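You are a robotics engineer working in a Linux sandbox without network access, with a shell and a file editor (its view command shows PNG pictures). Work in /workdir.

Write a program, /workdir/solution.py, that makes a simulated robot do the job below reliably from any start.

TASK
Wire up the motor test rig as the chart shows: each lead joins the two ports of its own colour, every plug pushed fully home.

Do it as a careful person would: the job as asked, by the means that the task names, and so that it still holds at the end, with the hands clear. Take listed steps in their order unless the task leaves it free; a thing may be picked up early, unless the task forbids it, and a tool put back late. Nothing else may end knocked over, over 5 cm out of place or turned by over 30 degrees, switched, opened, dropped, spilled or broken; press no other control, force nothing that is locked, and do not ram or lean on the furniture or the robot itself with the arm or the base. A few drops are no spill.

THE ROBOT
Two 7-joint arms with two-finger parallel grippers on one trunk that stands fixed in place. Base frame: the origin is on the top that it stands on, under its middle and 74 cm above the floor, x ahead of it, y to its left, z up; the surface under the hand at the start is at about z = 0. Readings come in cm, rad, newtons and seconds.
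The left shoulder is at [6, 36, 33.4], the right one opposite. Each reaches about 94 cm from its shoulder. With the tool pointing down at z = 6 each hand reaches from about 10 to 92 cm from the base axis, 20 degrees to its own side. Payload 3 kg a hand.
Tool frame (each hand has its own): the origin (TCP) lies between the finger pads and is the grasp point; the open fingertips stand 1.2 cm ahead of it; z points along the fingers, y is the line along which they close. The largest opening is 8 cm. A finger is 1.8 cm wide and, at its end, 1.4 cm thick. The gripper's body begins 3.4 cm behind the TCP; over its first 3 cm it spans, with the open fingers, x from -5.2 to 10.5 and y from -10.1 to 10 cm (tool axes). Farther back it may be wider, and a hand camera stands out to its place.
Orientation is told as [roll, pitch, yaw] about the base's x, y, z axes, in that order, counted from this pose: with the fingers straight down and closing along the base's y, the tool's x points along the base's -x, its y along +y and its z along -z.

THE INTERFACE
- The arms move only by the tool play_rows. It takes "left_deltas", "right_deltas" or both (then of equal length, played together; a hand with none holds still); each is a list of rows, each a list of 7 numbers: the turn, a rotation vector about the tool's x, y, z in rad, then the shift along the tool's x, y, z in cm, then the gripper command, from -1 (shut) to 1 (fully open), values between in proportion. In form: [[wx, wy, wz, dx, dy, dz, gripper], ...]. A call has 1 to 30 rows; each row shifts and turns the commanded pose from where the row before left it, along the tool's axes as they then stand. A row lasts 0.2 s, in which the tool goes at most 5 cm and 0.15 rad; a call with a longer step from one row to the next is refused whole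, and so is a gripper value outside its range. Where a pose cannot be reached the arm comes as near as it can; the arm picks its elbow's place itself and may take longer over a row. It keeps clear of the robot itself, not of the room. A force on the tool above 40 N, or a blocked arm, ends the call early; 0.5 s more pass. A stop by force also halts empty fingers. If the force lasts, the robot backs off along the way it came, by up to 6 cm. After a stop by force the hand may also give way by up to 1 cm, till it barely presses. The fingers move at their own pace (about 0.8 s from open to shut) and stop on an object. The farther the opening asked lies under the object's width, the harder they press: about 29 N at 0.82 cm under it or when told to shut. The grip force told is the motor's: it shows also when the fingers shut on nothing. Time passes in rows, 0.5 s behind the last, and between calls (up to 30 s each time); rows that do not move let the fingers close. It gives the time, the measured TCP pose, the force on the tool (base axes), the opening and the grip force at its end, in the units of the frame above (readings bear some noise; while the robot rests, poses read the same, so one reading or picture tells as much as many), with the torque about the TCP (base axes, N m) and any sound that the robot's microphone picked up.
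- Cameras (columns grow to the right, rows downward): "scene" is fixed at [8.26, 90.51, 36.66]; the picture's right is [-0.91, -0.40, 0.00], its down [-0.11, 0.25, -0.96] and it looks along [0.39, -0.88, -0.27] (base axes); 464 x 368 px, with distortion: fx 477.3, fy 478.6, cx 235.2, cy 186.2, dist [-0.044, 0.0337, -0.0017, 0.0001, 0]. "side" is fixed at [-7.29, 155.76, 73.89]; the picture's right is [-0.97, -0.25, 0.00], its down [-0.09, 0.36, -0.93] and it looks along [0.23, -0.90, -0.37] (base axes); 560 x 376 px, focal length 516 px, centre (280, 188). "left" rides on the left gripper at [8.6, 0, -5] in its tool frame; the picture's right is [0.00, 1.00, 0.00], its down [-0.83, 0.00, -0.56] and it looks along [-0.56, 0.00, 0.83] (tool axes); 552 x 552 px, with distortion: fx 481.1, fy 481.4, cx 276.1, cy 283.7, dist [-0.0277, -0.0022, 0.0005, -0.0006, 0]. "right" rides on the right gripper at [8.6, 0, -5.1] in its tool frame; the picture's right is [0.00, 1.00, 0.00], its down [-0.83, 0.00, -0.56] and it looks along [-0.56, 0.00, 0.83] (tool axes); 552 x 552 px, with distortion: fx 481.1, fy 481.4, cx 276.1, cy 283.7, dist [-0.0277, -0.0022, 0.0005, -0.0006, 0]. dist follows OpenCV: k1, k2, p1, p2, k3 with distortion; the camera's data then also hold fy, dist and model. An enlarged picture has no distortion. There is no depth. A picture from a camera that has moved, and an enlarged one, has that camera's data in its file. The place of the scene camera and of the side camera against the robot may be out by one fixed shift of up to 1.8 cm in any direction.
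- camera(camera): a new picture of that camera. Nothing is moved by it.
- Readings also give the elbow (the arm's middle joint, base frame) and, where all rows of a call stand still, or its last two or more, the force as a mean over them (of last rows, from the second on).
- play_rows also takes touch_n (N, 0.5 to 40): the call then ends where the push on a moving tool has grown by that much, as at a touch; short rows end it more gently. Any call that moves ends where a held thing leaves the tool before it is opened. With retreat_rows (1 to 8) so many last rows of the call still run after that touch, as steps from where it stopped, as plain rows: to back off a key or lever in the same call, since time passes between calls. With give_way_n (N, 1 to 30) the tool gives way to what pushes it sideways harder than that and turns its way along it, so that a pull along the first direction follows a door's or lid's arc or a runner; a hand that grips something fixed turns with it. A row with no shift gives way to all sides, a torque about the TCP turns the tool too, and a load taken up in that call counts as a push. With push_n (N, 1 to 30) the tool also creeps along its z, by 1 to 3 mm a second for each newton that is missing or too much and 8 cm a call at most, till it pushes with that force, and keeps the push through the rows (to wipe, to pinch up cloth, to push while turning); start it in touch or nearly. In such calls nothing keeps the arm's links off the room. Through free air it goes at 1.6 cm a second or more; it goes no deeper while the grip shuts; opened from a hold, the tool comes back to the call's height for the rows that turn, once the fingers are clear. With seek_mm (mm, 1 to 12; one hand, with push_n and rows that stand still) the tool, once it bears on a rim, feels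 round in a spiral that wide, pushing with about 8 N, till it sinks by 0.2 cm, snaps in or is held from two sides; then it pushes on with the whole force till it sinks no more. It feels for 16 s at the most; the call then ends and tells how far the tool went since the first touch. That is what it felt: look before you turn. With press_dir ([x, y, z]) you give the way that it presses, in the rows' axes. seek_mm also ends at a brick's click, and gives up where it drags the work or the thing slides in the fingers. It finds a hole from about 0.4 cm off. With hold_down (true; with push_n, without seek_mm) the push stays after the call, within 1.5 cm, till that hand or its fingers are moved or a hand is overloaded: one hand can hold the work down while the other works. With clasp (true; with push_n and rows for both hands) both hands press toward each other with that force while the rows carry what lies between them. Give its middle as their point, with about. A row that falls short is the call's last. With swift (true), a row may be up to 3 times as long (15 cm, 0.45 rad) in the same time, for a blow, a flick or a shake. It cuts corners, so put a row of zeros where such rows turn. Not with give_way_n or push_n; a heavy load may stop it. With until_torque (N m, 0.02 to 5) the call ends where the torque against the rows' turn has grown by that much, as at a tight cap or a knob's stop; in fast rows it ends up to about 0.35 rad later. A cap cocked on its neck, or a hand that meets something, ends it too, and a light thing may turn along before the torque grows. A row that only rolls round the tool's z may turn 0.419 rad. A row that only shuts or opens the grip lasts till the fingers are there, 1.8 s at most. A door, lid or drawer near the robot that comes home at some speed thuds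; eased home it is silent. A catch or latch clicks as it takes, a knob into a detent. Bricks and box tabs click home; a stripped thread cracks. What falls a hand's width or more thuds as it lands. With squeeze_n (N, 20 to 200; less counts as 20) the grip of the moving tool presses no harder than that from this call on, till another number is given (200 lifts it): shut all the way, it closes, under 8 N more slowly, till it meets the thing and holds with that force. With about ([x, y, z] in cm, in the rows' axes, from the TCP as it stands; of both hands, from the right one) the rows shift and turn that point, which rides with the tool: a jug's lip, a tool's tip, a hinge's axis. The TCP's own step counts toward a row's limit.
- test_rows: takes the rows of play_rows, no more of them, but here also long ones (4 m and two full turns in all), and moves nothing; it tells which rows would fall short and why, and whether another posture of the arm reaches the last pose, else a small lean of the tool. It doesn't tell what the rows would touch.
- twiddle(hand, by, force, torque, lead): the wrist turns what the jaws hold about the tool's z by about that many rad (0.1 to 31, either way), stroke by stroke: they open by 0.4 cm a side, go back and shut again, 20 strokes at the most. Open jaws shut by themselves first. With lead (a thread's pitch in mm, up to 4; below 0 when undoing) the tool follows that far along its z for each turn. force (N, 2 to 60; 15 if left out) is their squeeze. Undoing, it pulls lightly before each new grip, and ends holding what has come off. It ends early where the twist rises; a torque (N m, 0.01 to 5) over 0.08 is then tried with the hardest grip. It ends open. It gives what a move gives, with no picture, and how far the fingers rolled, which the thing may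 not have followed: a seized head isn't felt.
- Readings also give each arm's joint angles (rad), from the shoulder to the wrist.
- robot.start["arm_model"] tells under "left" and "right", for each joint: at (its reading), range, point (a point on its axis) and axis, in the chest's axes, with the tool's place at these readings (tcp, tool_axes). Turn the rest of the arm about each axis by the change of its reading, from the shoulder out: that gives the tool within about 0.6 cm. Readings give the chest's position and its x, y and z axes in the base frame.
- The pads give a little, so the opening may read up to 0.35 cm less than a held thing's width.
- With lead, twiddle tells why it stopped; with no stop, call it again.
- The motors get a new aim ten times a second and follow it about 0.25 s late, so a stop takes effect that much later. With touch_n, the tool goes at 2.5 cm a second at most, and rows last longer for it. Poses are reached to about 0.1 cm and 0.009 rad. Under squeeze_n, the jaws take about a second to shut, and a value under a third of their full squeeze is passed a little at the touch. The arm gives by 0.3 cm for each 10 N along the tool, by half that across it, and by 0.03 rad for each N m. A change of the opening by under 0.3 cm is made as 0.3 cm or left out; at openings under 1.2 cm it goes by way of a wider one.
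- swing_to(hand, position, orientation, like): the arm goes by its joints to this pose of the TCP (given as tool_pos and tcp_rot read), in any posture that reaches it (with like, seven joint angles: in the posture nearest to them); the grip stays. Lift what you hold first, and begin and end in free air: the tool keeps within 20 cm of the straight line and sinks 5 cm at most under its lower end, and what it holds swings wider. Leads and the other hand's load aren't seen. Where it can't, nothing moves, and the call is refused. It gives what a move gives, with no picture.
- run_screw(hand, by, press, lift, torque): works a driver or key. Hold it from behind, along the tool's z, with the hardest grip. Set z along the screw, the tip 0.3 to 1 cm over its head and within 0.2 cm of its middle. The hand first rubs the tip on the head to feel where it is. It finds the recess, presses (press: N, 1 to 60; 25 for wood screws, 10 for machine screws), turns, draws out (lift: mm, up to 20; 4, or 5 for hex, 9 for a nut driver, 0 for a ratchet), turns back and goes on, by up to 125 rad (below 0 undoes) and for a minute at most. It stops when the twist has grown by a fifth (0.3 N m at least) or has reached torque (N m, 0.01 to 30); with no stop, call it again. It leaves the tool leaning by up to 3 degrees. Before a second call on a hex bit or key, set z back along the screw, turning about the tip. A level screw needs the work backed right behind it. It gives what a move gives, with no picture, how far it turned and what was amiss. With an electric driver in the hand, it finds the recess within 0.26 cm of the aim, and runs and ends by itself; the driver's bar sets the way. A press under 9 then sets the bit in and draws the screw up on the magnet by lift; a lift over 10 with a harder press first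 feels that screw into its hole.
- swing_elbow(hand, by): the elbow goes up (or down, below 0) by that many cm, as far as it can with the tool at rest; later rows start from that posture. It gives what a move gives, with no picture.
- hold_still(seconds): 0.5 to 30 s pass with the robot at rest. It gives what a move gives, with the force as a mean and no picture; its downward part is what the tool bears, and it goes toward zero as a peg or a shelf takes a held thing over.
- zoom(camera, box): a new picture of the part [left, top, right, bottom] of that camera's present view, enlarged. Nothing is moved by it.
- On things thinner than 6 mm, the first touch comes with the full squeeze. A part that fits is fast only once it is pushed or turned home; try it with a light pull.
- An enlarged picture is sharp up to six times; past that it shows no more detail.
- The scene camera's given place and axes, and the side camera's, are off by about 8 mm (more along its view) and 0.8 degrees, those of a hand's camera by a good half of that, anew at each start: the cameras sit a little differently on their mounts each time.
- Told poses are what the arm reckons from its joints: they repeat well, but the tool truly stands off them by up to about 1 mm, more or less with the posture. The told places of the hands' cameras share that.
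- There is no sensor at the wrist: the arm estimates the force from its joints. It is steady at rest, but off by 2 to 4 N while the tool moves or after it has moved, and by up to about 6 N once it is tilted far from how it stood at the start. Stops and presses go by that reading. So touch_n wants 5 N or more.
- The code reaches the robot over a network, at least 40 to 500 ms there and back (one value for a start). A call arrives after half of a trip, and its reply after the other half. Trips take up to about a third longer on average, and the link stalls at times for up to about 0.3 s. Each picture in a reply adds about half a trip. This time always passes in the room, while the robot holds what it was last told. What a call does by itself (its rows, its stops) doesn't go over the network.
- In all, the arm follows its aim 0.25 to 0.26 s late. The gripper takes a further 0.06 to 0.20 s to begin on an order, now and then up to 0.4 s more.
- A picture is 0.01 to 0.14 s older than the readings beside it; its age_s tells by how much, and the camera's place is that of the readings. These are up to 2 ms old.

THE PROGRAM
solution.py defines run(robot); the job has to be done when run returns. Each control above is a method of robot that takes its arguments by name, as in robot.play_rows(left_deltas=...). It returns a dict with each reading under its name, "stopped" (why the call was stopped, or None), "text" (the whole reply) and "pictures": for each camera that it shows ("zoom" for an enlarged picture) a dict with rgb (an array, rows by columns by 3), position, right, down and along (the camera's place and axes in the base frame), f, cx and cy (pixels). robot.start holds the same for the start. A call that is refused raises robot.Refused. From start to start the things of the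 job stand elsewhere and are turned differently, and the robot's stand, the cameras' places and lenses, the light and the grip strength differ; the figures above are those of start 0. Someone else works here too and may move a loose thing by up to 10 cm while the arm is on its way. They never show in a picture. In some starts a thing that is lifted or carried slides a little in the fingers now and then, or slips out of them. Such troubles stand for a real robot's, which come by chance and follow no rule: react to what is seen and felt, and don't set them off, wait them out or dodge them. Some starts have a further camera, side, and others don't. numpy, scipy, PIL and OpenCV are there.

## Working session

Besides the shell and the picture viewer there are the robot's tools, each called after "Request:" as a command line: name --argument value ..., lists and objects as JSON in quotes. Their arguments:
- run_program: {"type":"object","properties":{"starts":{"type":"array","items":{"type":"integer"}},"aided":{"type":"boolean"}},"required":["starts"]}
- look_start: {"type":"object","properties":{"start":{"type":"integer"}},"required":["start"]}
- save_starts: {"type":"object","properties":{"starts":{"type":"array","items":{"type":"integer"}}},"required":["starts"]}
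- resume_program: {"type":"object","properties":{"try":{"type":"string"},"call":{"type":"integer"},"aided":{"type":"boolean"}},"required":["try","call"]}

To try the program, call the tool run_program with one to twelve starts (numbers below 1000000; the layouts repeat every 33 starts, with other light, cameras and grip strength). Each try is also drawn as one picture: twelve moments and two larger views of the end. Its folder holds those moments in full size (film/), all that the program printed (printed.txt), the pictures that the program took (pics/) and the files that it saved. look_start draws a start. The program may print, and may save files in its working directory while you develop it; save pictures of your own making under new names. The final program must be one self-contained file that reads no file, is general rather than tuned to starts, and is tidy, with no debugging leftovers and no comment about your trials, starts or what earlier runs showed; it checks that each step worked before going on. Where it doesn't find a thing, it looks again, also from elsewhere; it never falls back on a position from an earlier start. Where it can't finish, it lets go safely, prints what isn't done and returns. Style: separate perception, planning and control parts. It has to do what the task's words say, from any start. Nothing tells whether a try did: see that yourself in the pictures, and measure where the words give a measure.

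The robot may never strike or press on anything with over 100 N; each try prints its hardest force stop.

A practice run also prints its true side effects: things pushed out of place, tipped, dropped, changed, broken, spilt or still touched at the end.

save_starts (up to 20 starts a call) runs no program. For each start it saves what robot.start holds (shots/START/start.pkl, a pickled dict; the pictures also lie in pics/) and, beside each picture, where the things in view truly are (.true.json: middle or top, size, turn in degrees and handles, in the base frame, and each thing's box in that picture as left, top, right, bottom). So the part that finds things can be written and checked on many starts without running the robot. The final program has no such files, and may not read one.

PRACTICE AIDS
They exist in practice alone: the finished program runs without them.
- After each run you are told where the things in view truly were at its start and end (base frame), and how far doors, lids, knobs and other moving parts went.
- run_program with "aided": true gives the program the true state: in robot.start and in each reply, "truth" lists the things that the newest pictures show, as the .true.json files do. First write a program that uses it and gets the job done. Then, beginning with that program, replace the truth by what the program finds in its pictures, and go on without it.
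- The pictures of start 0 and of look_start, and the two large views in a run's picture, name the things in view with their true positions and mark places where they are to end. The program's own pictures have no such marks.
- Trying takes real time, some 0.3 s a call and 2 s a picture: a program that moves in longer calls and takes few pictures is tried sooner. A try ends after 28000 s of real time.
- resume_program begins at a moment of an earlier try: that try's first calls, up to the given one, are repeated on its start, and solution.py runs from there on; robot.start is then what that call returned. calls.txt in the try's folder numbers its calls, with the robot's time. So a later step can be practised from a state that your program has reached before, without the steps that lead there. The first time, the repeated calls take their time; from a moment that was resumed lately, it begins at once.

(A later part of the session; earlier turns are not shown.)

```bash
cd /workdir && wc -l src/*.py dev/*.py | tail -50 && cat src/a_geometry.py src/b_things.py
```

```text
    97 src/a_geometry.py
    55 src/b_things.py
    77 src/c_vision.py
   108 src/d1_rig.py
    87 src/d2_colours.py
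   171 src/d3_plugs.py
   118 src/e_arm.py
   173 src/f_room.py
   303 src/g_plans.py
    84 src/h1_hands.py
    28 src/h2_eyes.py
   227 src/i_job.py
     8 dev/aft.py
    51 dev/ba0.py
    35 dev/base.py
     3 dev/build.py
    21 dev/cam.py
    46 dev/env.py
    12 dev/f.py
    22 dev/kin.py
    34 dev/kin0.py
    61 dev/lib1.py
   119 dev/lib2.py
    11 dev/m.py
    15 dev/maps.py
    12 dev/mont.py
    15 dev/t1.py
    15 dev/t10.py
    26 dev/t11.py
    33 dev/t12.py
    16 dev/t13.py
    29 dev/t14.py
    21 dev/t15.py
    10 dev/t16.py
    12 dev/t2.py
    21 dev/t3.py
    21 dev/t4.py
    15 dev/t5.py
     7 dev/t6.py
     9 dev/t7.py
     5 dev/t8.py
    16 dev/t9.py
    16 dev/truths.py
    58 dev/x_dev.py
    38 dev/x_survey.py
    16 dev/x_t1.py
     6 dev/x_t2.py
    22 dev/x_t3.py
  2405 total
import itertools
from collections import Counter, namedtuple

import cv2
import numpy as np
from scipy.optimize import least_squares
from scipy.spatial.transform import Rotation

# =============================================================================
# Geometry (cm, rad; a pose is a 4 x 4 matrix, and most helpers take stacks)
# =============================================================================

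DEG = np.pi / 180
UP = np.array([0.0, 0.0, 1.0])
TOOL_DOWN = np.diag([-1.0, 1.0, -1.0])
HANDS = ("left", "right")


class Trouble(Exception):
    """A step did not work out; the job decides how to go on."""


def other(hand):
    return "left" if hand == "right" else "right"


def unit(v):
    v = np.asarray(v, float)
    return v / np.maximum(np.linalg.norm(v, axis=-1, keepdims=True), 1e-9)


def length(v):
    return np.linalg.norm(v, axis=-1)


def flat(angle):
    """The level unit vector at this angle from the base's x."""
    return np.array([np.cos(angle), np.sin(angle), 0.0])


def make_pose(position=(0, 0, 0), axes=np.eye(3)):
    pose = np.eye(4)
    pose[:3, :3], pose[:3, 3] = axes, position
    return pose


def turn(axis, angle):
    return make_pose(axes=Rotation.from_euler(axis, angle).as_matrix())


def tool_pose(position, yaw, pitch=0.0, roll=0.0):
    """Yaw 0 has the hand's camera toward the robot; pitch over 0 lifts the camera."""
    return make_pose(position, Rotation.from_euler("xyz", [roll, pitch, yaw]).as_matrix() @ TOOL_DOWN)


def shifted(pose, by):
    pose = np.array(pose)
    pose[..., :3, 3] += by
    return pose


def tilted(pose, spin):
    """The pose turned where it stands, by a rotation vector in the base frame."""
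    return make_pose(pose[:3, 3], Rotation.from_rotvec(spin).as_matrix() @ pose[:3, :3])


def backed(pose, by):
    """The pose drawn back along its own z."""
    return shifted(pose, -by * pose[..., :3, 2])


def apply(pose, points):
    return np.asarray(points, float) @ np.swapaxes(pose[..., :3, :3], -1, -2) + (
        pose[..., None, :3, 3] if np.ndim(points) > 1 else pose[..., :3, 3])


def inverse(pose):
    return np.linalg.inv(pose)


def angle_between(a, b):
    return np.arccos(np.clip(((a[..., :3, :3] * b[..., :3, :3]).sum((-1, -2)) - 1) / 2, -1, 1))


def straight(a, b, step, turn_step=0.1):
    """Poses from a (left out) to b, on a line and about one axis."""
    spin = Rotation.from_matrix(b[:3, :3] @ a[:3, :3].T).as_rotvec()
    shift = b[:3, 3] - a[:3, 3]
    count = int(np.ceil(max(length(shift) / step, length(spin) / turn_step, 1e-3)))
    return np.array([make_pose(a[:3, 3] + s * shift, Rotation.from_rotvec(s * spin).as_matrix() @ a[:3, :3])
                     for s in np.arange(1, count + 1) / count])


def box_distance(points, low, high):
    """Signed distance from points to an axis-parallel box."""
    outside = np.maximum(np.subtract(low, points), np.subtract(points, high))
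    return length(np.maximum(outside, 0)) + np.minimum(outside.max(-1), 0)
# =============================================================================
# The things of the job
# =============================================================================

CABLE_LENGTH = 22.0
DISC_RADIUS = 1.07
COLOURS = ("orange", "blue", "yellow", "red", "black", "white")

# The ports' usual colours and their places on the rig, whose origin lies on the table.
PORTS = [("blue", (2.82, -5.94, 2.65)), ("yellow", (0, -5.94, 2.65)), ("orange", (-2.82, -5.94, 2.65)),
         ("blue", (2.82, 0, 2.65)), ("yellow", (0, 0, 2.65)), ("orange", (-2.82, 0, 2.65)),
         ("black", (2.11, 6.65, 2.65)), ("red", (-1.52, 6.65, 2.65)), ("white", (-4.84, 3.33, 2.65)),
         ("white", (-10.37, 3.02, 2.15)), ("red", (-8.57, 12.88, 2.96)), ("black", (-8.57, 15.29, 2.96))]
PORT_PLACES = np.array([place for _, place in PORTS])

# Low and high corners of the rig's parts.
RIG_PLATE = ((-12.7, -12.2, 0), (5.2, 17.8, 0.5))
RIG_PARTS = [((-4.2, -7.2, 0), (4.2, -4.7, 2.65)),      # motor terminals
             ((-3.0, -11.4, 0), (4.1, -7.2, 4.1)),      # motor
             ((-4.4, -11.9, 0), (-2.7, -7.2, 4.5)),     # motor mount
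             ((-4.3, -1.2, 0), (4.2, 7.9, 2.65)),       # controller
             ((-5.9, 1.5, 0), (-4.2, 5.1, 2.65)),       # its signal socket
             ((-2.4, 1.5, 0), (3.8, 5.2, 3.25)),        # its heat sink
             ((-11.6, 1.8, 0), (-8.9, 6.1, 2.15)),      # receiver
             ((-10.4, 11.6, 0), (3.9, 16.7, 3.1))]      # battery

CHART_WIDTH, CHART_HEIGHT, CHART_DEPTH, CHART_LEAN = 42.0, 26.5, 19.5, 25 * DEG


class PlugShape:
    """A plug's measures back from its tip. Its frame lies at the tip, with z along the pin
    and x along the wide side of a flat blade."""

    def __init__(self, colour):
        self.colour, self.keyed = colour, colour == "white"
        self.pin_colour = "black" if self.keyed else "brass"
        self.pin, self.radius = (0.92, 0.6) if self.keyed else (1.38, 0.55)
        self.pin_radius = 0.125 if self.keyed else 0.2
        self.front_grip = -0.2 if self.keyed else 0.7
        self.shoulder = self.pin + 2.47
        self.middle = (self.pin + self.shoulder) / 2
        self.neck = self.shoulder + 0.43
        self.end = self.neck + 0.43

    @staticmethod
    def points(poses, *behind):
        return apply(poses, [(0, 0, -s) for s in behind])

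    def centre(self, poses):
        return apply(poses, (0, 0, -self.middle))

    def nudge(self, values):
        """A shift along the plug's x, y and z with a turn about x and y through the body's middle."""
        middle = make_pose((0, 0, -self.middle))
        return middle @ make_pose(values[:3], Rotation.from_rotvec([*values[3:], 0]).as_matrix()) @ inverse(middle)
```

```bash
cd /workdir && cat src/e_arm.py src/f_room.py
```

```text
# =============================================================================
# Planning: the arms, the room, and ways through it
# =============================================================================

def hand_balls():
    """The hand as balls (x, y, z, radius) in the tool frame, the fingers left out."""
    balls = [(x, y, -4.2, 0.8) for x in (-1.25, 1.25) for y in np.linspace(-9.4, 9.4, 11)]
    balls += [(0, y, -7.2, 3.1) for y in np.linspace(-7.2, 7.2, 7)]
    balls += [(x, y, -9.0, 1.0) for x in (-1.6, 1.6) for y in (-9.3, 9.3)]
    balls += [(-4.4, y, z, 0.85) for y in (-1.2, 1.2) for z in (-6.3, -8.5)]
    balls += [(9.0, 0, -5.7, 1.8), (7.0, 0, -7.6, 0.8), (5.5, 0, -9.0, 0.8)]
    balls += [(0, 6.5, -13.5, 2.8), (0, 0, -13.0, 4.8), (0, 0, -18.0, 5.0), (0, 0, -23.5, 5.5)]
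    return np.array(balls)


HAND_BALLS = hand_balls()


def finger_balls(opening):
    y = opening / 2
    return np.array([ball for s in (-1, 1) for ball in (
        *[(x, s * (y + d), 0.85, 0.36) for x in (-0.56, 0.56) for d in (0.35, 1.05)],
        (0, s * (y + 0.8), -0.3, 0.95), (0, s * (y + 1.3), -2.2, 1.3))])


class Arm:
    """Kinematics of one arm, for many postures at once."""

    def __init__(self, start, hand):
        model = start["arm_model"][hand]
        chest = make_pose(start["chest position"], np.array(start["chest axes"]).T)
        self.side = 1 if hand == "left" else -1
        self.at = np.array(model["at"])
        self.points = apply(chest, model["point"])
        self.axes = unit(np.array(model["axis"]) @ chest[:3, :3].T)
        self.tool = chest @ make_pose(model["tcp"], Rotation.from_matrix(np.array(model["tool_axes"]).T).as_matrix())
        self.low, self.high = np.array(model["range"]).T
        self.skew = np.array([np.cross(np.eye(3), axis) for axis in self.axes])

    def frames(self, joints):
        """The tool's poses, and a point on each joint's axis with that axis."""
        change = (joints - self.at)[..., None, None]
        turns = np.eye(3) + np.sin(change) * self.skew + (1 - np.cos(change)) * (self.skew @ self.skew)
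        axes, shift = np.tile(np.eye(3), (len(joints), 1, 1)), np.zeros((len(joints), 3))
        points, lines = [], []
        for i in range(7):
            points.append(axes @ self.points[i] + shift)
            lines.append(axes @ self.axes[i])
            axes = axes @ turns[:, i]
            shift = points[-1] - axes @ self.points[i]
        poses = np.tile(np.eye(4), (len(joints), 1, 1))
        poses[:, :3, :3], poses[:, :3, 3] = axes @ self.tool[:3, :3], axes @ self.tool[:3, 3] + shift
        return poses, np.stack(points, 1), np.stack(lines, 1)

    def poses(self, joints):
        return self.frames(joints)[0]

    def margins(self, joints):
        return np.minimum(joints - self.low, self.high - joints)

    def step(self, joints, goals, ease=0.0, damping=1e-4, turning=1.0):
        """One least-squares step toward the goals; ease moves the elbow toward a restful posture."""
        poses, points, lines = self.frames(joints)
        jacobian = np.concatenate([np.cross(lines, poses[:, None, :3, 3] - points) / 100, turning * lines], 2)
        spin = Rotation.from_matrix(goals[..., :3, :3] @ poses[:, :3, :3].transpose(0, 2, 1)).as_rotvec()
        error = np.concatenate([(goals[..., :3, 3] - poses[:, :3, 3]) / 100, turning * spin], 1)
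        wish = np.maximum(0.55 - (joints - self.low), 0) - np.maximum(0.55 - (self.high - joints), 0)
        wish[:, 2] -= 0.12 * joints[:, 2]
        elbow = points[:, 3]
        outward = self.side * np.cross(lines[:, :3], elbow[:, None] - points[:, :3])[..., 1]
        wish[:, :3] += 0.003 * outward * (np.clip(self.side * elbow[:, 1:2], 20, 36) - self.side * elbow[:, 1:2])
        wish *= ease
        need = error - (wish[:, None] @ jacobian)[:, 0]
        gram = jacobian.transpose(0, 2, 1) @ jacobian + damping * np.eye(6)
        move = wish + (jacobian @ np.linalg.solve(gram, need[..., None]))[..., 0]
        return joints + move / np.maximum(1, np.abs(move).max(1, keepdims=True) / 0.6), length(error)

    def follow(self, joints, goals):
        """The postures that the arm takes by itself on a short way to the goals."""
        for _ in range(4):
            joints, error = self.step(joints, goals)
        return joints, error < 3e-3

    def strain(self, joints):
        """How awkward postures are; infinite where they will not do."""
        margins = self.margins(joints)
        elbow = self.frames(joints)[1][:, 3]
        cost = (np.maximum(1 - margins / 0.5, 0) ** 2).sum(1) + 0.2 * joints[:, 2] ** 2
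        fit = (margins > [0.2, 0.2, 0.2, 0.07, 0.25, 0.27, 0.27]).all(1)
        return np.where(fit & (elbow[:, 2] > 42) & (np.abs(elbow[:, 1] * self.side - 26) < 13), cost, np.inf)

    def postures(self, goals, near=None, pull=0.15):
        """The best posture for each goal, and its cost: its strain, and pull for each rad away from near."""
        seeds = np.array([[0.5, 0.2, 0, 2.3, a, 0.8, b] for a in (-1.6, 0, 1.6) for b in (-2.8, -0.8, 1.2)])
        joints, targets = np.tile(seeds, (len(goals), 1)), np.repeat(goals, len(seeds), 0)
        for i in range(26):
            joints, error = self.step(joints, targets, ease=0.7 * (i < 22), damping=2e-3 if i < 18 else 1e-4)
            joints = np.clip(joints, self.low, self.high)
        cost = np.where(error < 2e-3, self.strain(joints), np.inf).reshape(len(goals), -1)
        joints = joints.reshape(len(goals), -1, 7)
        if near is not None:
            cost = cost + pull * length(joints - near[..., None, :])
        return joints[np.arange(len(goals)), cost.argmin(1)], cost.min(1)

    def balls(self, joints, opening):
        """Centres and radii of balls that fill the arm, the hand first."""
        poses, points, lines = self.frames(joints)
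        hand = np.vstack([finger_balls(opening), HAND_BALLS])
        shoulder, upper, elbow, wrist = (points[:, i] for i in (0, 2, 3, 4))
        along, across = -self.side * lines[:, 4], lines[:, 5]
        links = [(wrist, 5.5), (wrist + 8 * across, 5.5), (wrist - 9 * along + 8 * across, 4.0),
                 (wrist - 17 * along + 6 * across, 4.5), (wrist - 25 * along + across, 6.0),
                 (wrist - 33 * along, 6.5), (elbow - 5 * lines[:, 3], 6.5), (elbow + 5 * lines[:, 3], 6.5),
                 (0.25 * shoulder + 0.75 * upper, 7.0)]
        centres = np.concatenate([apply(poses, hand[:, :3]), np.stack([c for c, _ in links], 1)], 1)
        return centres, np.r_[hand[:, 3], [r for _, r in links]]
class Room:
    """What stands around the hands. Distances have each thing's safety margin taken off."""

    def __init__(self):
        self.rig = None
        self.chart = None
        self.seated = {}        # the ports that hold a plug: the direction in which its cable leaves
        self.loops = []         # the pairs of ports that a lead joins

    def chart_distance(self, points):
        if self.chart is None:
            x, side, z = points[..., 0] - 45, -np.inf, points[..., 2]
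        else:
            x, y, z = np.moveaxis(apply(inverse(self.chart), points), -1, 0)
            side = np.abs(y) - CHART_WIDTH / 2
        face = z * np.sin(CHART_LEAN) - x * np.cos(CHART_LEAN)
        outside = np.stack(np.broadcast_arrays(face, side, z - CHART_HEIGHT), -1)
        return length(np.maximum(outside, 0)) + np.minimum(outside.max(-1), 0) - 1.0

    def rig_distance(self, points):
        if self.rig is None:
            return points[..., 2] - 6
        local = apply(inverse(self.rig), points)
        distances = [box_distance(local, *box) for box in [RIG_PLATE] + RIG_PARTS]
        distances += [box_distance(local, port, port + 3.0 * UP) - 0.6 for port in PORT_PLACES[list(self.seated)]]
        return np.min(distances, 0)

    def port(self, index):
        return apply(self.rig, PORT_PLACES[index])

    def loop_distance(self, points):
        """The distance from where the plugged leads may stand; they yield, but are best kept away from."""
        distances = [np.full(points.shape[:-1], 99.0)]
        for ports in self.loops:
            corners = np.array([self.port(port) + far * self.seated[port] for port in ports for far in (0, 6)])
            distances.append(box_distance(points, corners.min(0), corners.max(0) + 5 * UP) - 2)
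        return np.min(distances, 0)

    @staticmethod
    def fixed_distance(points):
        """The table, the robot's stand and the bounds of the work space."""
        x, y, z = np.moveaxis(points, -1, 0)
        mirrored = np.stack([x, np.abs(y), z], -1)
        return np.min([z, y + 53, 74 - x,
                       box_distance(points, (-20, -2, 0), (2, 2, 12)) - 4.5,
                       box_distance(points, (-30, 0, 0), (-3, 0, 100)) - 4.5,
                       box_distance(mirrored, (-5, 36, 0), (6, 36, 8)) - 9.0,
                       box_distance(mirrored, (6, 36, 0), (6, 36, 30)) - 8.5,
                       length(mirrored - (6, 36, 33)) - 12.0,
                       box_distance(points, (14, 41, 0), (80, 80, 3.5)),
                       box_distance(points, (14, 52, 0), (80, 80, 14)),
                       box_distance(points, (47, 41, 0), (80, 80, 27))], 0)

    def distance(self, points):
        return np.min([self.fixed_distance(points), self.chart_distance(points), self.rig_distance(points)], 0)

    def floor_height(self, points):
        """The height of the table or of the rig's plate under the points."""
        return RIG_PLATE[1][2] * (box_distance(apply(inverse(self.rig), points) * (1, 1, 0), *RIG_PLATE) < 0.02)

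    def in_sight(self, points, eye):
        """Whether nothing stands on the points or between them and the eye."""
        rays = unit(eye - points)
        return np.min([self.distance(points + d * rays) for d in np.arange(0, 5, 0.7)], 0) > -0.1


class Load:
    """A plug in a hand. Its lead either hangs free or ends in a port, the anchor."""

    HANG = 25.0
    TETHER = CABLE_LENGTH - 4.5

    def __init__(self, shape, hold, anchor=None, curl=np.zeros(3)):
        self.shape, self.hold, self.anchor = shape, hold, anchor
        self.curl = curl        # the side to which the cable tends, in the tool's axes

    def leeway(self, room, poses):
        """How far the hand may still go before the plug strikes, the cable pulls, or its free end catches."""
        tip, end = np.moveaxis(self.shape.points(poses @ self.hold, 0, self.shape.end), 1, 0)
        rows = [room.distance(tip) - 2, room.loop_distance(tip)]
        if self.anchor is not None:
            return rows + [self.TETHER - length(end - self.anchor - 3.3 * UP)]
        foot = end - 21 * UP
        return rows + [end[:, 2] - self.HANG,
                       np.min([room.rig_distance(foot), room.loop_distance(foot), room.chart_distance(foot)], 0) - 3]


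class Router:
    """Checks postures against the room and the other arm, and finds ways between them."""

    ROOMY = 1.5

    def __init__(self, start, room):
        self.arms = {hand: Arm(start, hand) for hand in HANDS}
        self.room = room
        self.random = np.random.default_rng(0)

    def room_clearance(self, hand, joints, opening, fingers=True):
        centres, radii = self.arms[hand].balls(joints, opening)
        return (self.room.distance(centres) - radii)[:, 0 if fingers else len(finger_balls(0)):-1].min(1)

    def loop_clearance(self, poses, opening):
        balls = np.vstack([finger_balls(opening), HAND_BALLS])
        return (self.room.loop_distance(apply(poses, balls[:, :3])) - balls[:, 3]).min(-1)

    def arm_clearance(self, hand, joints, opening, partner_joints, partner_opening):
        own, own_radii = self.arms[hand].balls(joints, opening)
        theirs, their_radii = self.arms[other(hand)].balls(partner_joints, partner_opening)
        squares = (own ** 2).sum(-1)[:, :, None] + (theirs ** 2).sum(-1)[:, None] - 2 * own @ theirs.swapaxes(1, 2)
        return (np.sqrt(np.maximum(squares, 0)) - own_radii[:, None] - their_radii).min((1, 2))

    def route(self, hand, state, goal, load=None):
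        """Postures on a free way from the arm's state to the goal posture, or None.

        state gives each hand's (joints, opening)."""
        arm = self.arms[hand]
        (start, opening), (partner, partner_opening) = state[hand], state[other(hand)]

        def measures(joints):
            poses, points, _ = arm.frames(joints)
            return np.array([self.room_clearance(hand, joints, opening) - self.ROOMY,
                             self.arm_clearance(hand, joints, opening, partner[None], partner_opening) - 2.5,
                             10 * (arm.margins(joints).min(1) - 0.12),
                             points[:, 3, 1] * arm.side - 12,
                             self.loop_clearance(poses, opening),
                             *(load.leeway(self.room, poses) if load else ())])

        floor = np.minimum(measures(np.array([start, goal])).min(1) - 0.15, 0)

        def free(joints):
            return (measures(joints).min(1) >= floor).all()

        for attempt in range(120):
            way = self.trial_way(arm, start, goal, min(attempt / 30, 1.0)) if attempt else joint_line(start, goal)
            if free(way[::4]) and free(way):
                return self.corners(arm, way, free)
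        return None

    def trial_way(self, arm, start, goal, spread):
        """A way on which the tool keeps to a straight line but for a random bulge."""
        joints = joint_line(start, goal)
        share = np.linspace(0, 1, len(joints))[:, None]
        bulge = np.sin(np.pi * share) ** self.random.uniform(0.6, 1)
        ends = arm.poses(np.array([start, goal]))[:, :3, 3]
        detour = self.random.normal((-3, 3 * arm.side, 5), 7) * spread * self.random.uniform()
        places = ends[0] + share * (ends[1] - ends[0]) + bulge * detour
        inner = (joints + bulge * self.random.normal(0, 0.5 * spread, 7))[1:-1]
        for _ in range(4):
            goals = arm.poses(inner)
            goals[:, :3, 3] = places[1:-1]
            inner = arm.step(inner, goals, turning=0.15)[0]
        return np.vstack([start, inner, goal])

    @staticmethod
    def corners(arm, way, free):
        """As few postures of the way as keep each swing between them short and free."""
        corners, at = [], 0
        while at < len(way) - 1:
            to = len(way) - 1
            while to > at + 1:
                if np.abs(way[to] - way[at]).max() < 1.3:
                    line = joint_line(way[at], way[to])
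                    heights = arm.poses(line)[:, 2, 3]
                    if heights.min() > min(heights[0], heights[-1]) - 3 and free(line):
                        break
                to = at + max(1, (to - at) * 4 // 5)
            corners.append(way[to])
            at = to
        return corners


def joint_line(start, goal):
    return np.linspace(start, goal, int(np.clip(np.abs(goal - start).max() / 0.04, 12, 70)))
```

```bash
cd /workdir && cat src/g_plans.py
```

```text
CAMERA = make_pose((8.6, 0, -5), np.column_stack([(0, 1, 0), unit((-0.83, 0, -0.56)), unit((-0.56, 0, 0.83))]))
STRAIGHT_DOWN = 34 * DEG        # the tool's pitch at which its camera looks straight down
FINGERTIP, PAD = 1.2, 1.8
HOVER = 5.0
PICK_OPENING, TAKE_OPENING, RELEASE_OPENING = 2.0, 4.0, 1.7
ROLLS = np.arange(-180, 180, 15) * DEG
GRIP_DEPTHS = (1.3, 0.8, 0.45)
OUTLET_SHARE, ALIGN = 0.3, 1.0

# How far out from the port and how high over its seat the hand goes to lay the free plug down.
LAYING_WAY = ((21, 18), (17, 14), (9, 8), (0, HOVER))
BEARINGS = np.array([flat(angle) for angle in np.arange(0, 360, 10) * DEG])

# An errand brings a plug to a port. Either the lead's other plug is home at the anchor, or layings has
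# the cost of laying it down at each bearing from the port. curls has the cost of each bearing for the cable.
Errand = namedtuple("Errand", "shape port anchor layings curls")
Pick = namedtuple("Pick", "cost hand way pose hover")
Insertion = namedtuple("Insertion", "cost roll pose hover")
Meeting = namedtuple("Meeting", "cost giving roll hover curl")


def ranked(options):
    """The options that will do, the cheapest first."""
    return sorted((option for option in options if np.isfinite(option[0])), key=lambda option: option[0])


def viewing_pose(target, distance, yaw, pitch):
    pose = tool_pose((0, 0, 0), yaw, pitch)
    camera = pose @ CAMERA
    return shifted(pose, target - distance * camera[:3, 2] - camera[:3, 3])


def rest_pose(side):
    return tool_pose((37, side * 37, 44), -side * 90 * DEG)


def inline_hold(shape, depth):
    """A plug that points along the fingers, which reach so deep over its body."""
    return make_pose((0, 0, FINGERTIP + shape.shoulder - depth))


def seated_pose(rig, port, shape):
    """A plug that is home in the port, its blade along the rig's y."""
    return rig @ make_pose(PORT_PLACES[port] - shape.pin * UP, np.array([(0, 1, 0), (1, 0, 0), (0, 0, -1)]))


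def bearing_of(directions):
    """The index of the bearing that is nearest to each direction."""
    return (directions @ BEARINGS.T).argmax(-1)


def turning_cost(anchor):
    """The cost of each rad that an arm turns with a lead in its hand."""
    return 0.2 if anchor is None else 0.6


def laying_costs(layings, curl):
    """The cost of each bearing for the free plug if the cable tends to this side."""
    return layings + 4 * np.arccos(np.clip(BEARINGS @ unit(curl * (1, 1, 0)), -1, 1)) ** 2


class Planner(Router):
    """Chooses grasps, meetings of the hands, and ways to the ports."""

    def __init__(self, start, room, floor):
        super().__init__(start, room)
        self.floor = floor
        self.rests = {hand: arm.postures(rest_pose(arm.side)[None])[0][0] for hand, arm in self.arms.items()}

    def approaches(self, hand, poses, opening, back=0.0, near=None, pull=0.15):
        """For each pose: the posture there, the posture drawn back from it, and their cost."""
        arm = self.arms[hand]
        joints, cost = arm.postures(poses, near, pull)
        hover, reached = arm.follow(joints, backed(poses, back))
        room = np.minimum(self.room_clearance(hand, joints, opening, False), self.room_clearance(hand, hover, opening))
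        cost = cost + arm.strain(hover) + 0.3 * np.maximum(2 - room, 0)
        return joints, hover, np.where(reached & (room > 0.3), cost, np.inf)

    def clear_of_partner(self, hand, joints, opening, partner=None):
        partner = self.rests[other(hand)] if partner is None else partner
        return self.arm_clearance(hand, joints, opening, partner[None], 8) > 2.5

    def follows(self, hand, joints, poses):
        """The postures in which the arm passes through the poses, as far as it freely can."""
        arm, postures = self.arms[hand], [joints]
        for pose in poses:
            joints, reached = arm.follow(postures[-1][None], pose)
            if not reached[0] or arm.margins(joints).min() < min(0.2, arm.margins(postures[0]).min() - 0.02):
                break
            postures.append(joints[0])
        postures = np.array(postures)
        free = (self.room_clearance(hand, postures, 1, False) > 0.3) & self.clear_of_partner(hand, postures, 1)
        return postures[1:][np.cumprod(free[1:]) > 0]

    def lift(self, hand, joints, pose, load):
        """Where to lift a plug to from the pose: the share of the wanted way that the arm can go,
        the tool's pose there, and its posture."""
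        plug = pose @ load.hold
        if load.anchor is None:
            way = -2 * plug[:3, 2] * (1, 1, 0) + (Load.HANG - 0.5) * UP
        else:
            way = 3 * unit(load.anchor - plug[:3, 3]) * (1, 1, 0) + 8 * UP
        best, first = (0, pose, joints), shifted(pose, 3 * UP)
        for aside in [np.zeros(3)] + [r * length(way) * flat(a * DEG) for r in (0.2, 0.4) for a in range(0, 360, 45)]:
            poses = [first, *straight(first, shifted(pose, way + aside), 2.5)]
            postures = self.follows(hand, joints, poses)
            share = len(postures) / len(poses) - 0.01 * length(aside)
            if share > best[0]:
                best = (share, poses[len(postures) - 1], postures[-1])
            if len(postures) == len(poses):
                break
        return best

    def finger_clearance(self, poses, opening):
        balls = finger_balls(opening)
        return (self.room.distance(apply(poses, balls[:, :3])) - balls[:, 3]).min(-1)

    # --- picking up --------------------------------------------------------------------------------

    def front_grasp(self, shape, plug, flip, lean):
        """The tool's pose, square to the plug but for the lean, that has the pads on its front end
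        and as deep as the room allows; or None."""
        pitch = lean + np.arcsin(plug[2, 2]) * -np.cos(flip)
        pose = tool_pose(apply(plug, (0, 0, -shape.pin)), np.arctan2(plug[1, 2], plug[0, 2]) + flip, pitch)
        aside = -np.cos(flip) * (PAD / 2 - shape.front_grip)
        poses = np.array([pose @ make_pose((aside, 0, -depth)) for depth in np.arange(0.4, 1.05, 0.04)])
        free = self.finger_clearance(poses, PICK_OPENING) > 0.12
        return poses[free.argmax()] if free.any() else None

    def clutter(self, tool, opening, shape, plug):
        """How much of the strip that the fingers sweep is covered by leads, the plug itself aside."""
        points = apply(tool, grid((-1, -opening / 2 - 1.5), (1.01, opening / 2 + 1.5), 0.2, 1).reshape(-1, 3))
        local = apply(inverse(plug), points)
        width = np.where((-local[:, 2] > shape.pin - 0.3) & (-local[:, 2] < shape.end), shape.radius, 0.2)
        points = points[(np.abs(local[:, 1]) > width + 0.25) | (local[:, 2] > 0.3)]
        on_table = self.room.floor_height(points) == 0
        return sum(self.floor.sample(points, self.floor.shares[colour]) * (on_table | (colour in Palette.HUES))
                   for colour in COLOURS).mean()

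    def picks(self, shape, plug, heed_clutter=True):
        """The grasps by the pin, the best first."""
        ways = [(flip, pitch * DEG) for flip in (0, np.pi) for pitch in (-16, -8, 0, 8, 16)]
        grasps = [(way, pose) for way in ways if (pose := self.front_grasp(shape, plug, *way)) is not None]
        picks = []
        for hand in HANDS if grasps else ():
            joints, hover, cost = self.approaches(hand, np.array([pose for _, pose in grasps]), PICK_OPENING, HOVER)
            cost[~self.clear_of_partner(hand, joints, PICK_OPENING)] = np.inf
            for (way, pose), posture, price in zip(grasps, hover, cost):
                price += 3 * abs(way[1]) + (30 * self.clutter(pose, PICK_OPENING, shape, plug) if heed_clutter else 0)
                picks.append(Pick(price, hand, way, pose, posture))
        return ranked(picks)

    def useful_picks(self, errand, plug, curl):
        """The grasps from which the plug can be brought to its port, the best first."""
        picks, tried = [], set()
        takers = {hand: self.takers_grip(other(hand), errand) for hand in HANDS}
        for pick in self.picks(errand.shape, plug):
            if (pick.hand, pick.way[0]) not in tried and takers[pick.hand]:
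                tried.add((pick.hand, pick.way[0]))
                load = Load(errand.shape, inverse(pick.pose) @ plug, errand.anchor, curl @ pick.pose[:3, :3])
                share, _, joints = self.lift(pick.hand, pick.hover, pick.pose, load)
                for meeting in self.meetings(pick.hand, joints, load, errand, *takers[pick.hand], tries=30)[:1]:
                    picks.append(pick._replace(cost=pick.cost + 6 * (1 - share) + meeting.cost))
        return ranked(picks)

    # --- plugging in -------------------------------------------------------------------------------

    def errand(self, shape, port, anchor):
        """The cable should keep off the open ports, and tend to where the lead's other plug is to be."""
        place = self.room.port(port)
        roots = np.array([place] if anchor is None else [place, (place + anchor) / 2])
        cables = (roots[:, None, None] + np.arange(2, 8)[:, None, None] * BEARINGS).reshape(-1, len(BEARINGS), 3)
        curls = sum(np.maximum(1 - length((cables - self.room.port(index))[..., :2]).min(0) / 3, 0)
                    for index in range(len(PORTS)) if index != port and index not in self.room.seated)
        if anchor is not None:
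            return Errand(shape, port, anchor, None, curls + np.maximum(BEARINGS @ unit(place - anchor), 0))
        layings = self.layings(shape, port)
        return Errand(shape, port, None, layings, curls + np.array([laying_costs(layings, b).min() for b in BEARINGS]))

    def insertions(self, hand, errand, hold, rolls, near=None, curl=None):
        """The ways to push a held plug home, the best first."""
        seat = seated_pose(self.room.rig, errand.port, errand.shape)
        poses = np.array([seat @ turn("z", roll) @ inverse(hold) for roll in rolls])
        fingers = self.finger_clearance(poses, RELEASE_OPENING)
        rolls, poses, fingers = (np.array(column)[fingers > 0.1] for column in (rolls, poses, fingers))
        if not len(poses):
            return []
        joints, hover, cost = self.approaches(hand, poses, RELEASE_OPENING, HOVER, near, turning_cost(errand.anchor))
        cost[~self.clear_of_partner(hand, joints, RELEASE_OPENING)] = np.inf
        cost += np.maximum(0.5 - fingers, 0)
        if curl is not None:
            cost += errand.curls[bearing_of(poses[:, :3, :3] @ curl)]
        return ranked(map(Insertion, cost, rolls, poses, hover))

    def takers_grip(self, hand, errand):
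        """The deepest grip that leaves the hand a fair choice of ways to bring the plug home, and those ways."""
        options = []
        for shallowness, depth in enumerate(GRIP_DEPTHS):
            grip = inline_hold(errand.shape, depth)
            insertions = self.insertions(hand, errand, grip, ROLLS)
            if insertions:
                options.append((shallowness ** 2 - np.sqrt(len(insertions)), grip, insertions))
        return ranked(options)[0][1:] if options else None

    # --- handing over ------------------------------------------------------------------------------

    def meetings(self, giver, joints, load, errand, grip, insertions, tries=80):
        """The ways to pass a plug on from the giver in this posture, the best first.

        The taker comes along the plug from behind, with the cable hanging out between its fingers."""
        taker, side = other(giver), self.arms[giver].side
        now = self.arms[giver].poses(joints[None])[0]
        pull = turning_cost(load.anchor)
        cost, plugs, cables = self.meeting_places(load, (now @ load.hold)[:3, 3])
        takes = np.array([turn("z", roll) @ inverse(grip) for roll in ROLLS])
        choice = self.random.integers(len(ROLLS), size=len(plugs))
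        gap = np.array([self.hand_gap(load.hold @ take) for take in takes])[choice]
        gives, takes, rolls = plugs @ inverse(load.hold), plugs @ takes[choice], ROLLS[choice]
        askew = np.abs(np.sum(unit(np.cross(plugs[:, :3, 2], cables)) * takes[:, :3, 0], 1))
        outlets = np.sign(np.sum(takes[:, :3, 0] * cables, 1))
        curls = unit(((gives[:, :3, :3] @ load.curl)[:, None] @ takes[:, :3, :3])[:, 0] + OUTLET_SHARE * outlets[:, None] * (1, 0, 0))
        onward = np.array([np.where(np.abs(np.sin(rolls - way.roll)) * load.shape.keyed < 0.01, way.cost, np.inf)
                           + errand.curls[bearing_of(curls @ way.pose[:3, :3].T)]
                           + pull * angle_between(takes, way.pose) for way in insertions])
        cost += (2 * askew + 0.5 * (outlets > 0) + side * (gives[:, 1, 2] - takes[:, 1, 2])
                 + 0.6 * np.maximum(2 - gap, 0) + ALIGN * (1 - outlets * curls[:, 0]))
        fit = ((askew < 0.6) & (gap > 0.8) & (gives[:, 2, 2] < -0.35) & (takes[:, 2, 2] < -0.3)
               & (side * gives[:, 1, 2] < 0.1) & (side * takes[:, 1, 2] > -0.1) & np.isfinite(cost + onward.min(0)))
        best = np.flatnonzero(fit)[np.argsort((cost + onward.min(0) + pull * angle_between(gives, now))[fit])[:3 * tries]]
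        cost[best] += 0.25 * sum(np.maximum(-self.loop_clearance(poses[best], 3), 0) for poses in (gives, takes))
        best = best[np.argsort((cost + onward.min(0))[best])[:tries]]
        if not len(best):
            return []
        ways = [insertions[i] for i in onward[:, best].argmin(0)]
        giving, _, giving_cost = self.approaches(giver, gives[best], PICK_OPENING, HOVER, joints, pull)
        taking, hover, taking_cost = self.approaches(taker, takes[best], TAKE_OPENING, HOVER,
                                                     np.array([way.hover for way in ways]), pull)
        cost = cost[best] + giving_cost + taking_cost + [
            way.cost + errand.curls[bearing_of(way.pose[:3, :3] @ curl)] for way, curl in zip(ways, curls[best])]
        cost[self.arm_clearance(taker, taking, TAKE_OPENING, giving, PICK_OPENING) < 0.3] = np.inf
        return ranked(map(Meeting, cost, giving, rolls[best], hover, curls[best]))

    def meeting_places(self, load, near, count=40000):
        """Random poses of the plug in the air: their cost, the poses, and which way the cable hangs."""
        plugs = np.tile(np.eye(4), (count, 1, 1))
        plugs[:, :3, :3] = Rotation.random(count, random_state=self.random).as_matrix()
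        plugs = plugs[np.abs(plugs[:, 2, 2] + 0.6) < 0.35]
        if load.anchor is None:
            ends = self.random.uniform((18, -28, Load.HANG), (42, 28, Load.HANG + 4), (len(plugs), 3))
            cables = np.tile(-UP, (len(plugs), 1))
            cost = 0.08 * length(ends - near) + 0.4 * np.maximum(7 - self.room.rig_distance(ends * (1, 1, 0)), 0)
        else:
            ends = load.anchor + self.random.uniform((-14, -14, 6), (14, 14, 15), (len(plugs), 3))
            cables = unit(unit(load.anchor + 3 * UP - ends) - 0.5 * UP)
            span = length(ends - 2 * plugs[:, :3, 2] - load.anchor - 5 * UP)
            cost = np.where(span < 14, 0.15 * np.abs(span - 11) + 0.08 * length(ends - near), np.inf)
        plugs[:, :3, 3] = ends + load.shape.end * plugs[:, :3, 2]
        cost += 1.5 * np.maximum(np.sum(plugs[:, :3, 2] * cables, 1) - 0.5, 0)
        return cost[np.isfinite(cost)], plugs[np.isfinite(cost)], cables[np.isfinite(cost)]

    @staticmethod
    def hand_gap(taker):
        """The gap between the hands, fingers against fingers aside; taker is a pose in the giver's frame."""
        giving, taking = (np.vstack([finger_balls(o), HAND_BALLS]) for o in (PICK_OPENING, TAKE_OPENING))
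        gaps = length(giving[:, None, :3] - apply(taker, taking[:, :3])) - giving[:, 3:] - taking[:, 3]
        fingers = len(finger_balls(0))
        gaps[:fingers, :fingers] = np.inf
        return gaps.min()

    # --- laying the free end down ------------------------------------------------------------------

    def layings(self, shape, port):
        """For each bearing from the port, the cost of laying the lead's free plug down there."""
        foot, costs = self.room.port(port) * (1, 1, 0), np.full(len(BEARINGS), np.inf)
        busy = sum(share for colour, share in self.floor.shares.items() if colour not in ("table", shape.colour))
        for i, out in enumerate(BEARINGS):
            angle = np.arctan2(out[1], out[0])
            patch = foot + apply(turn("z", angle), grid((12, -3), (24, 3.01), 0.25, 0).reshape(-1, 3))
            plug = lying_poses(foot + 17 * out + shape.radius * UP, [angle], shape)[0]
            if self.room.distance(patch + 1.5 * UP).min() > 0.9 and (picks := self.picks(shape, plug, False)):
                heights, cable = self.room.floor_height(patch), foot + np.arange(7, 20)[:, None] * out + 2 * UP
                costs[i] = (40 * np.mean(self.floor.sample(patch, busy) * (heights == 0)) + 3 * heights.mean()
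                            + 3 * np.mean(1 - self.floor.sample(patch, self.floor.seen)) + 0.5 * picks[0].cost
                            + 0.1 * np.maximum(1 - self.room.rig_distance(cable), 0).sum()
                            + 0.2 * np.maximum(-self.room.loop_distance(cable), 0).sum())
        return costs

    def lay_downs(self, hand, errand, insertions, curl):
        """Ways to the port that draw the lead's free plug over a bare patch till it lies there, the best
        first. Each is its first posture, its poses, and the insertion that it leads to."""
        options = []
        for way in insertions:
            costs = laying_costs(errand.layings, way.pose[:3, :3] @ curl)
            options += [(way.cost + cost - costs.min(), out, way) for cost, out in zip(costs, BEARINGS)]
        for _, out, way in ranked(options)[:60]:
            for lean in np.array((0, 20, 40)) * DEG:
                poses = [shifted(tilted(way.pose, np.cross(out, UP) * lean * far / 21), far * out + z * UP)
                         for far, z in LAYING_WAY]
                backward = np.concatenate([straight(b, a, 4) for a, b in zip(poses, poses[1:])][::-1])
                postures = self.follows(hand, way.hover, backward)
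                if len(postures) == len(backward):
                    yield postures[-1], poses, way
                    break
```

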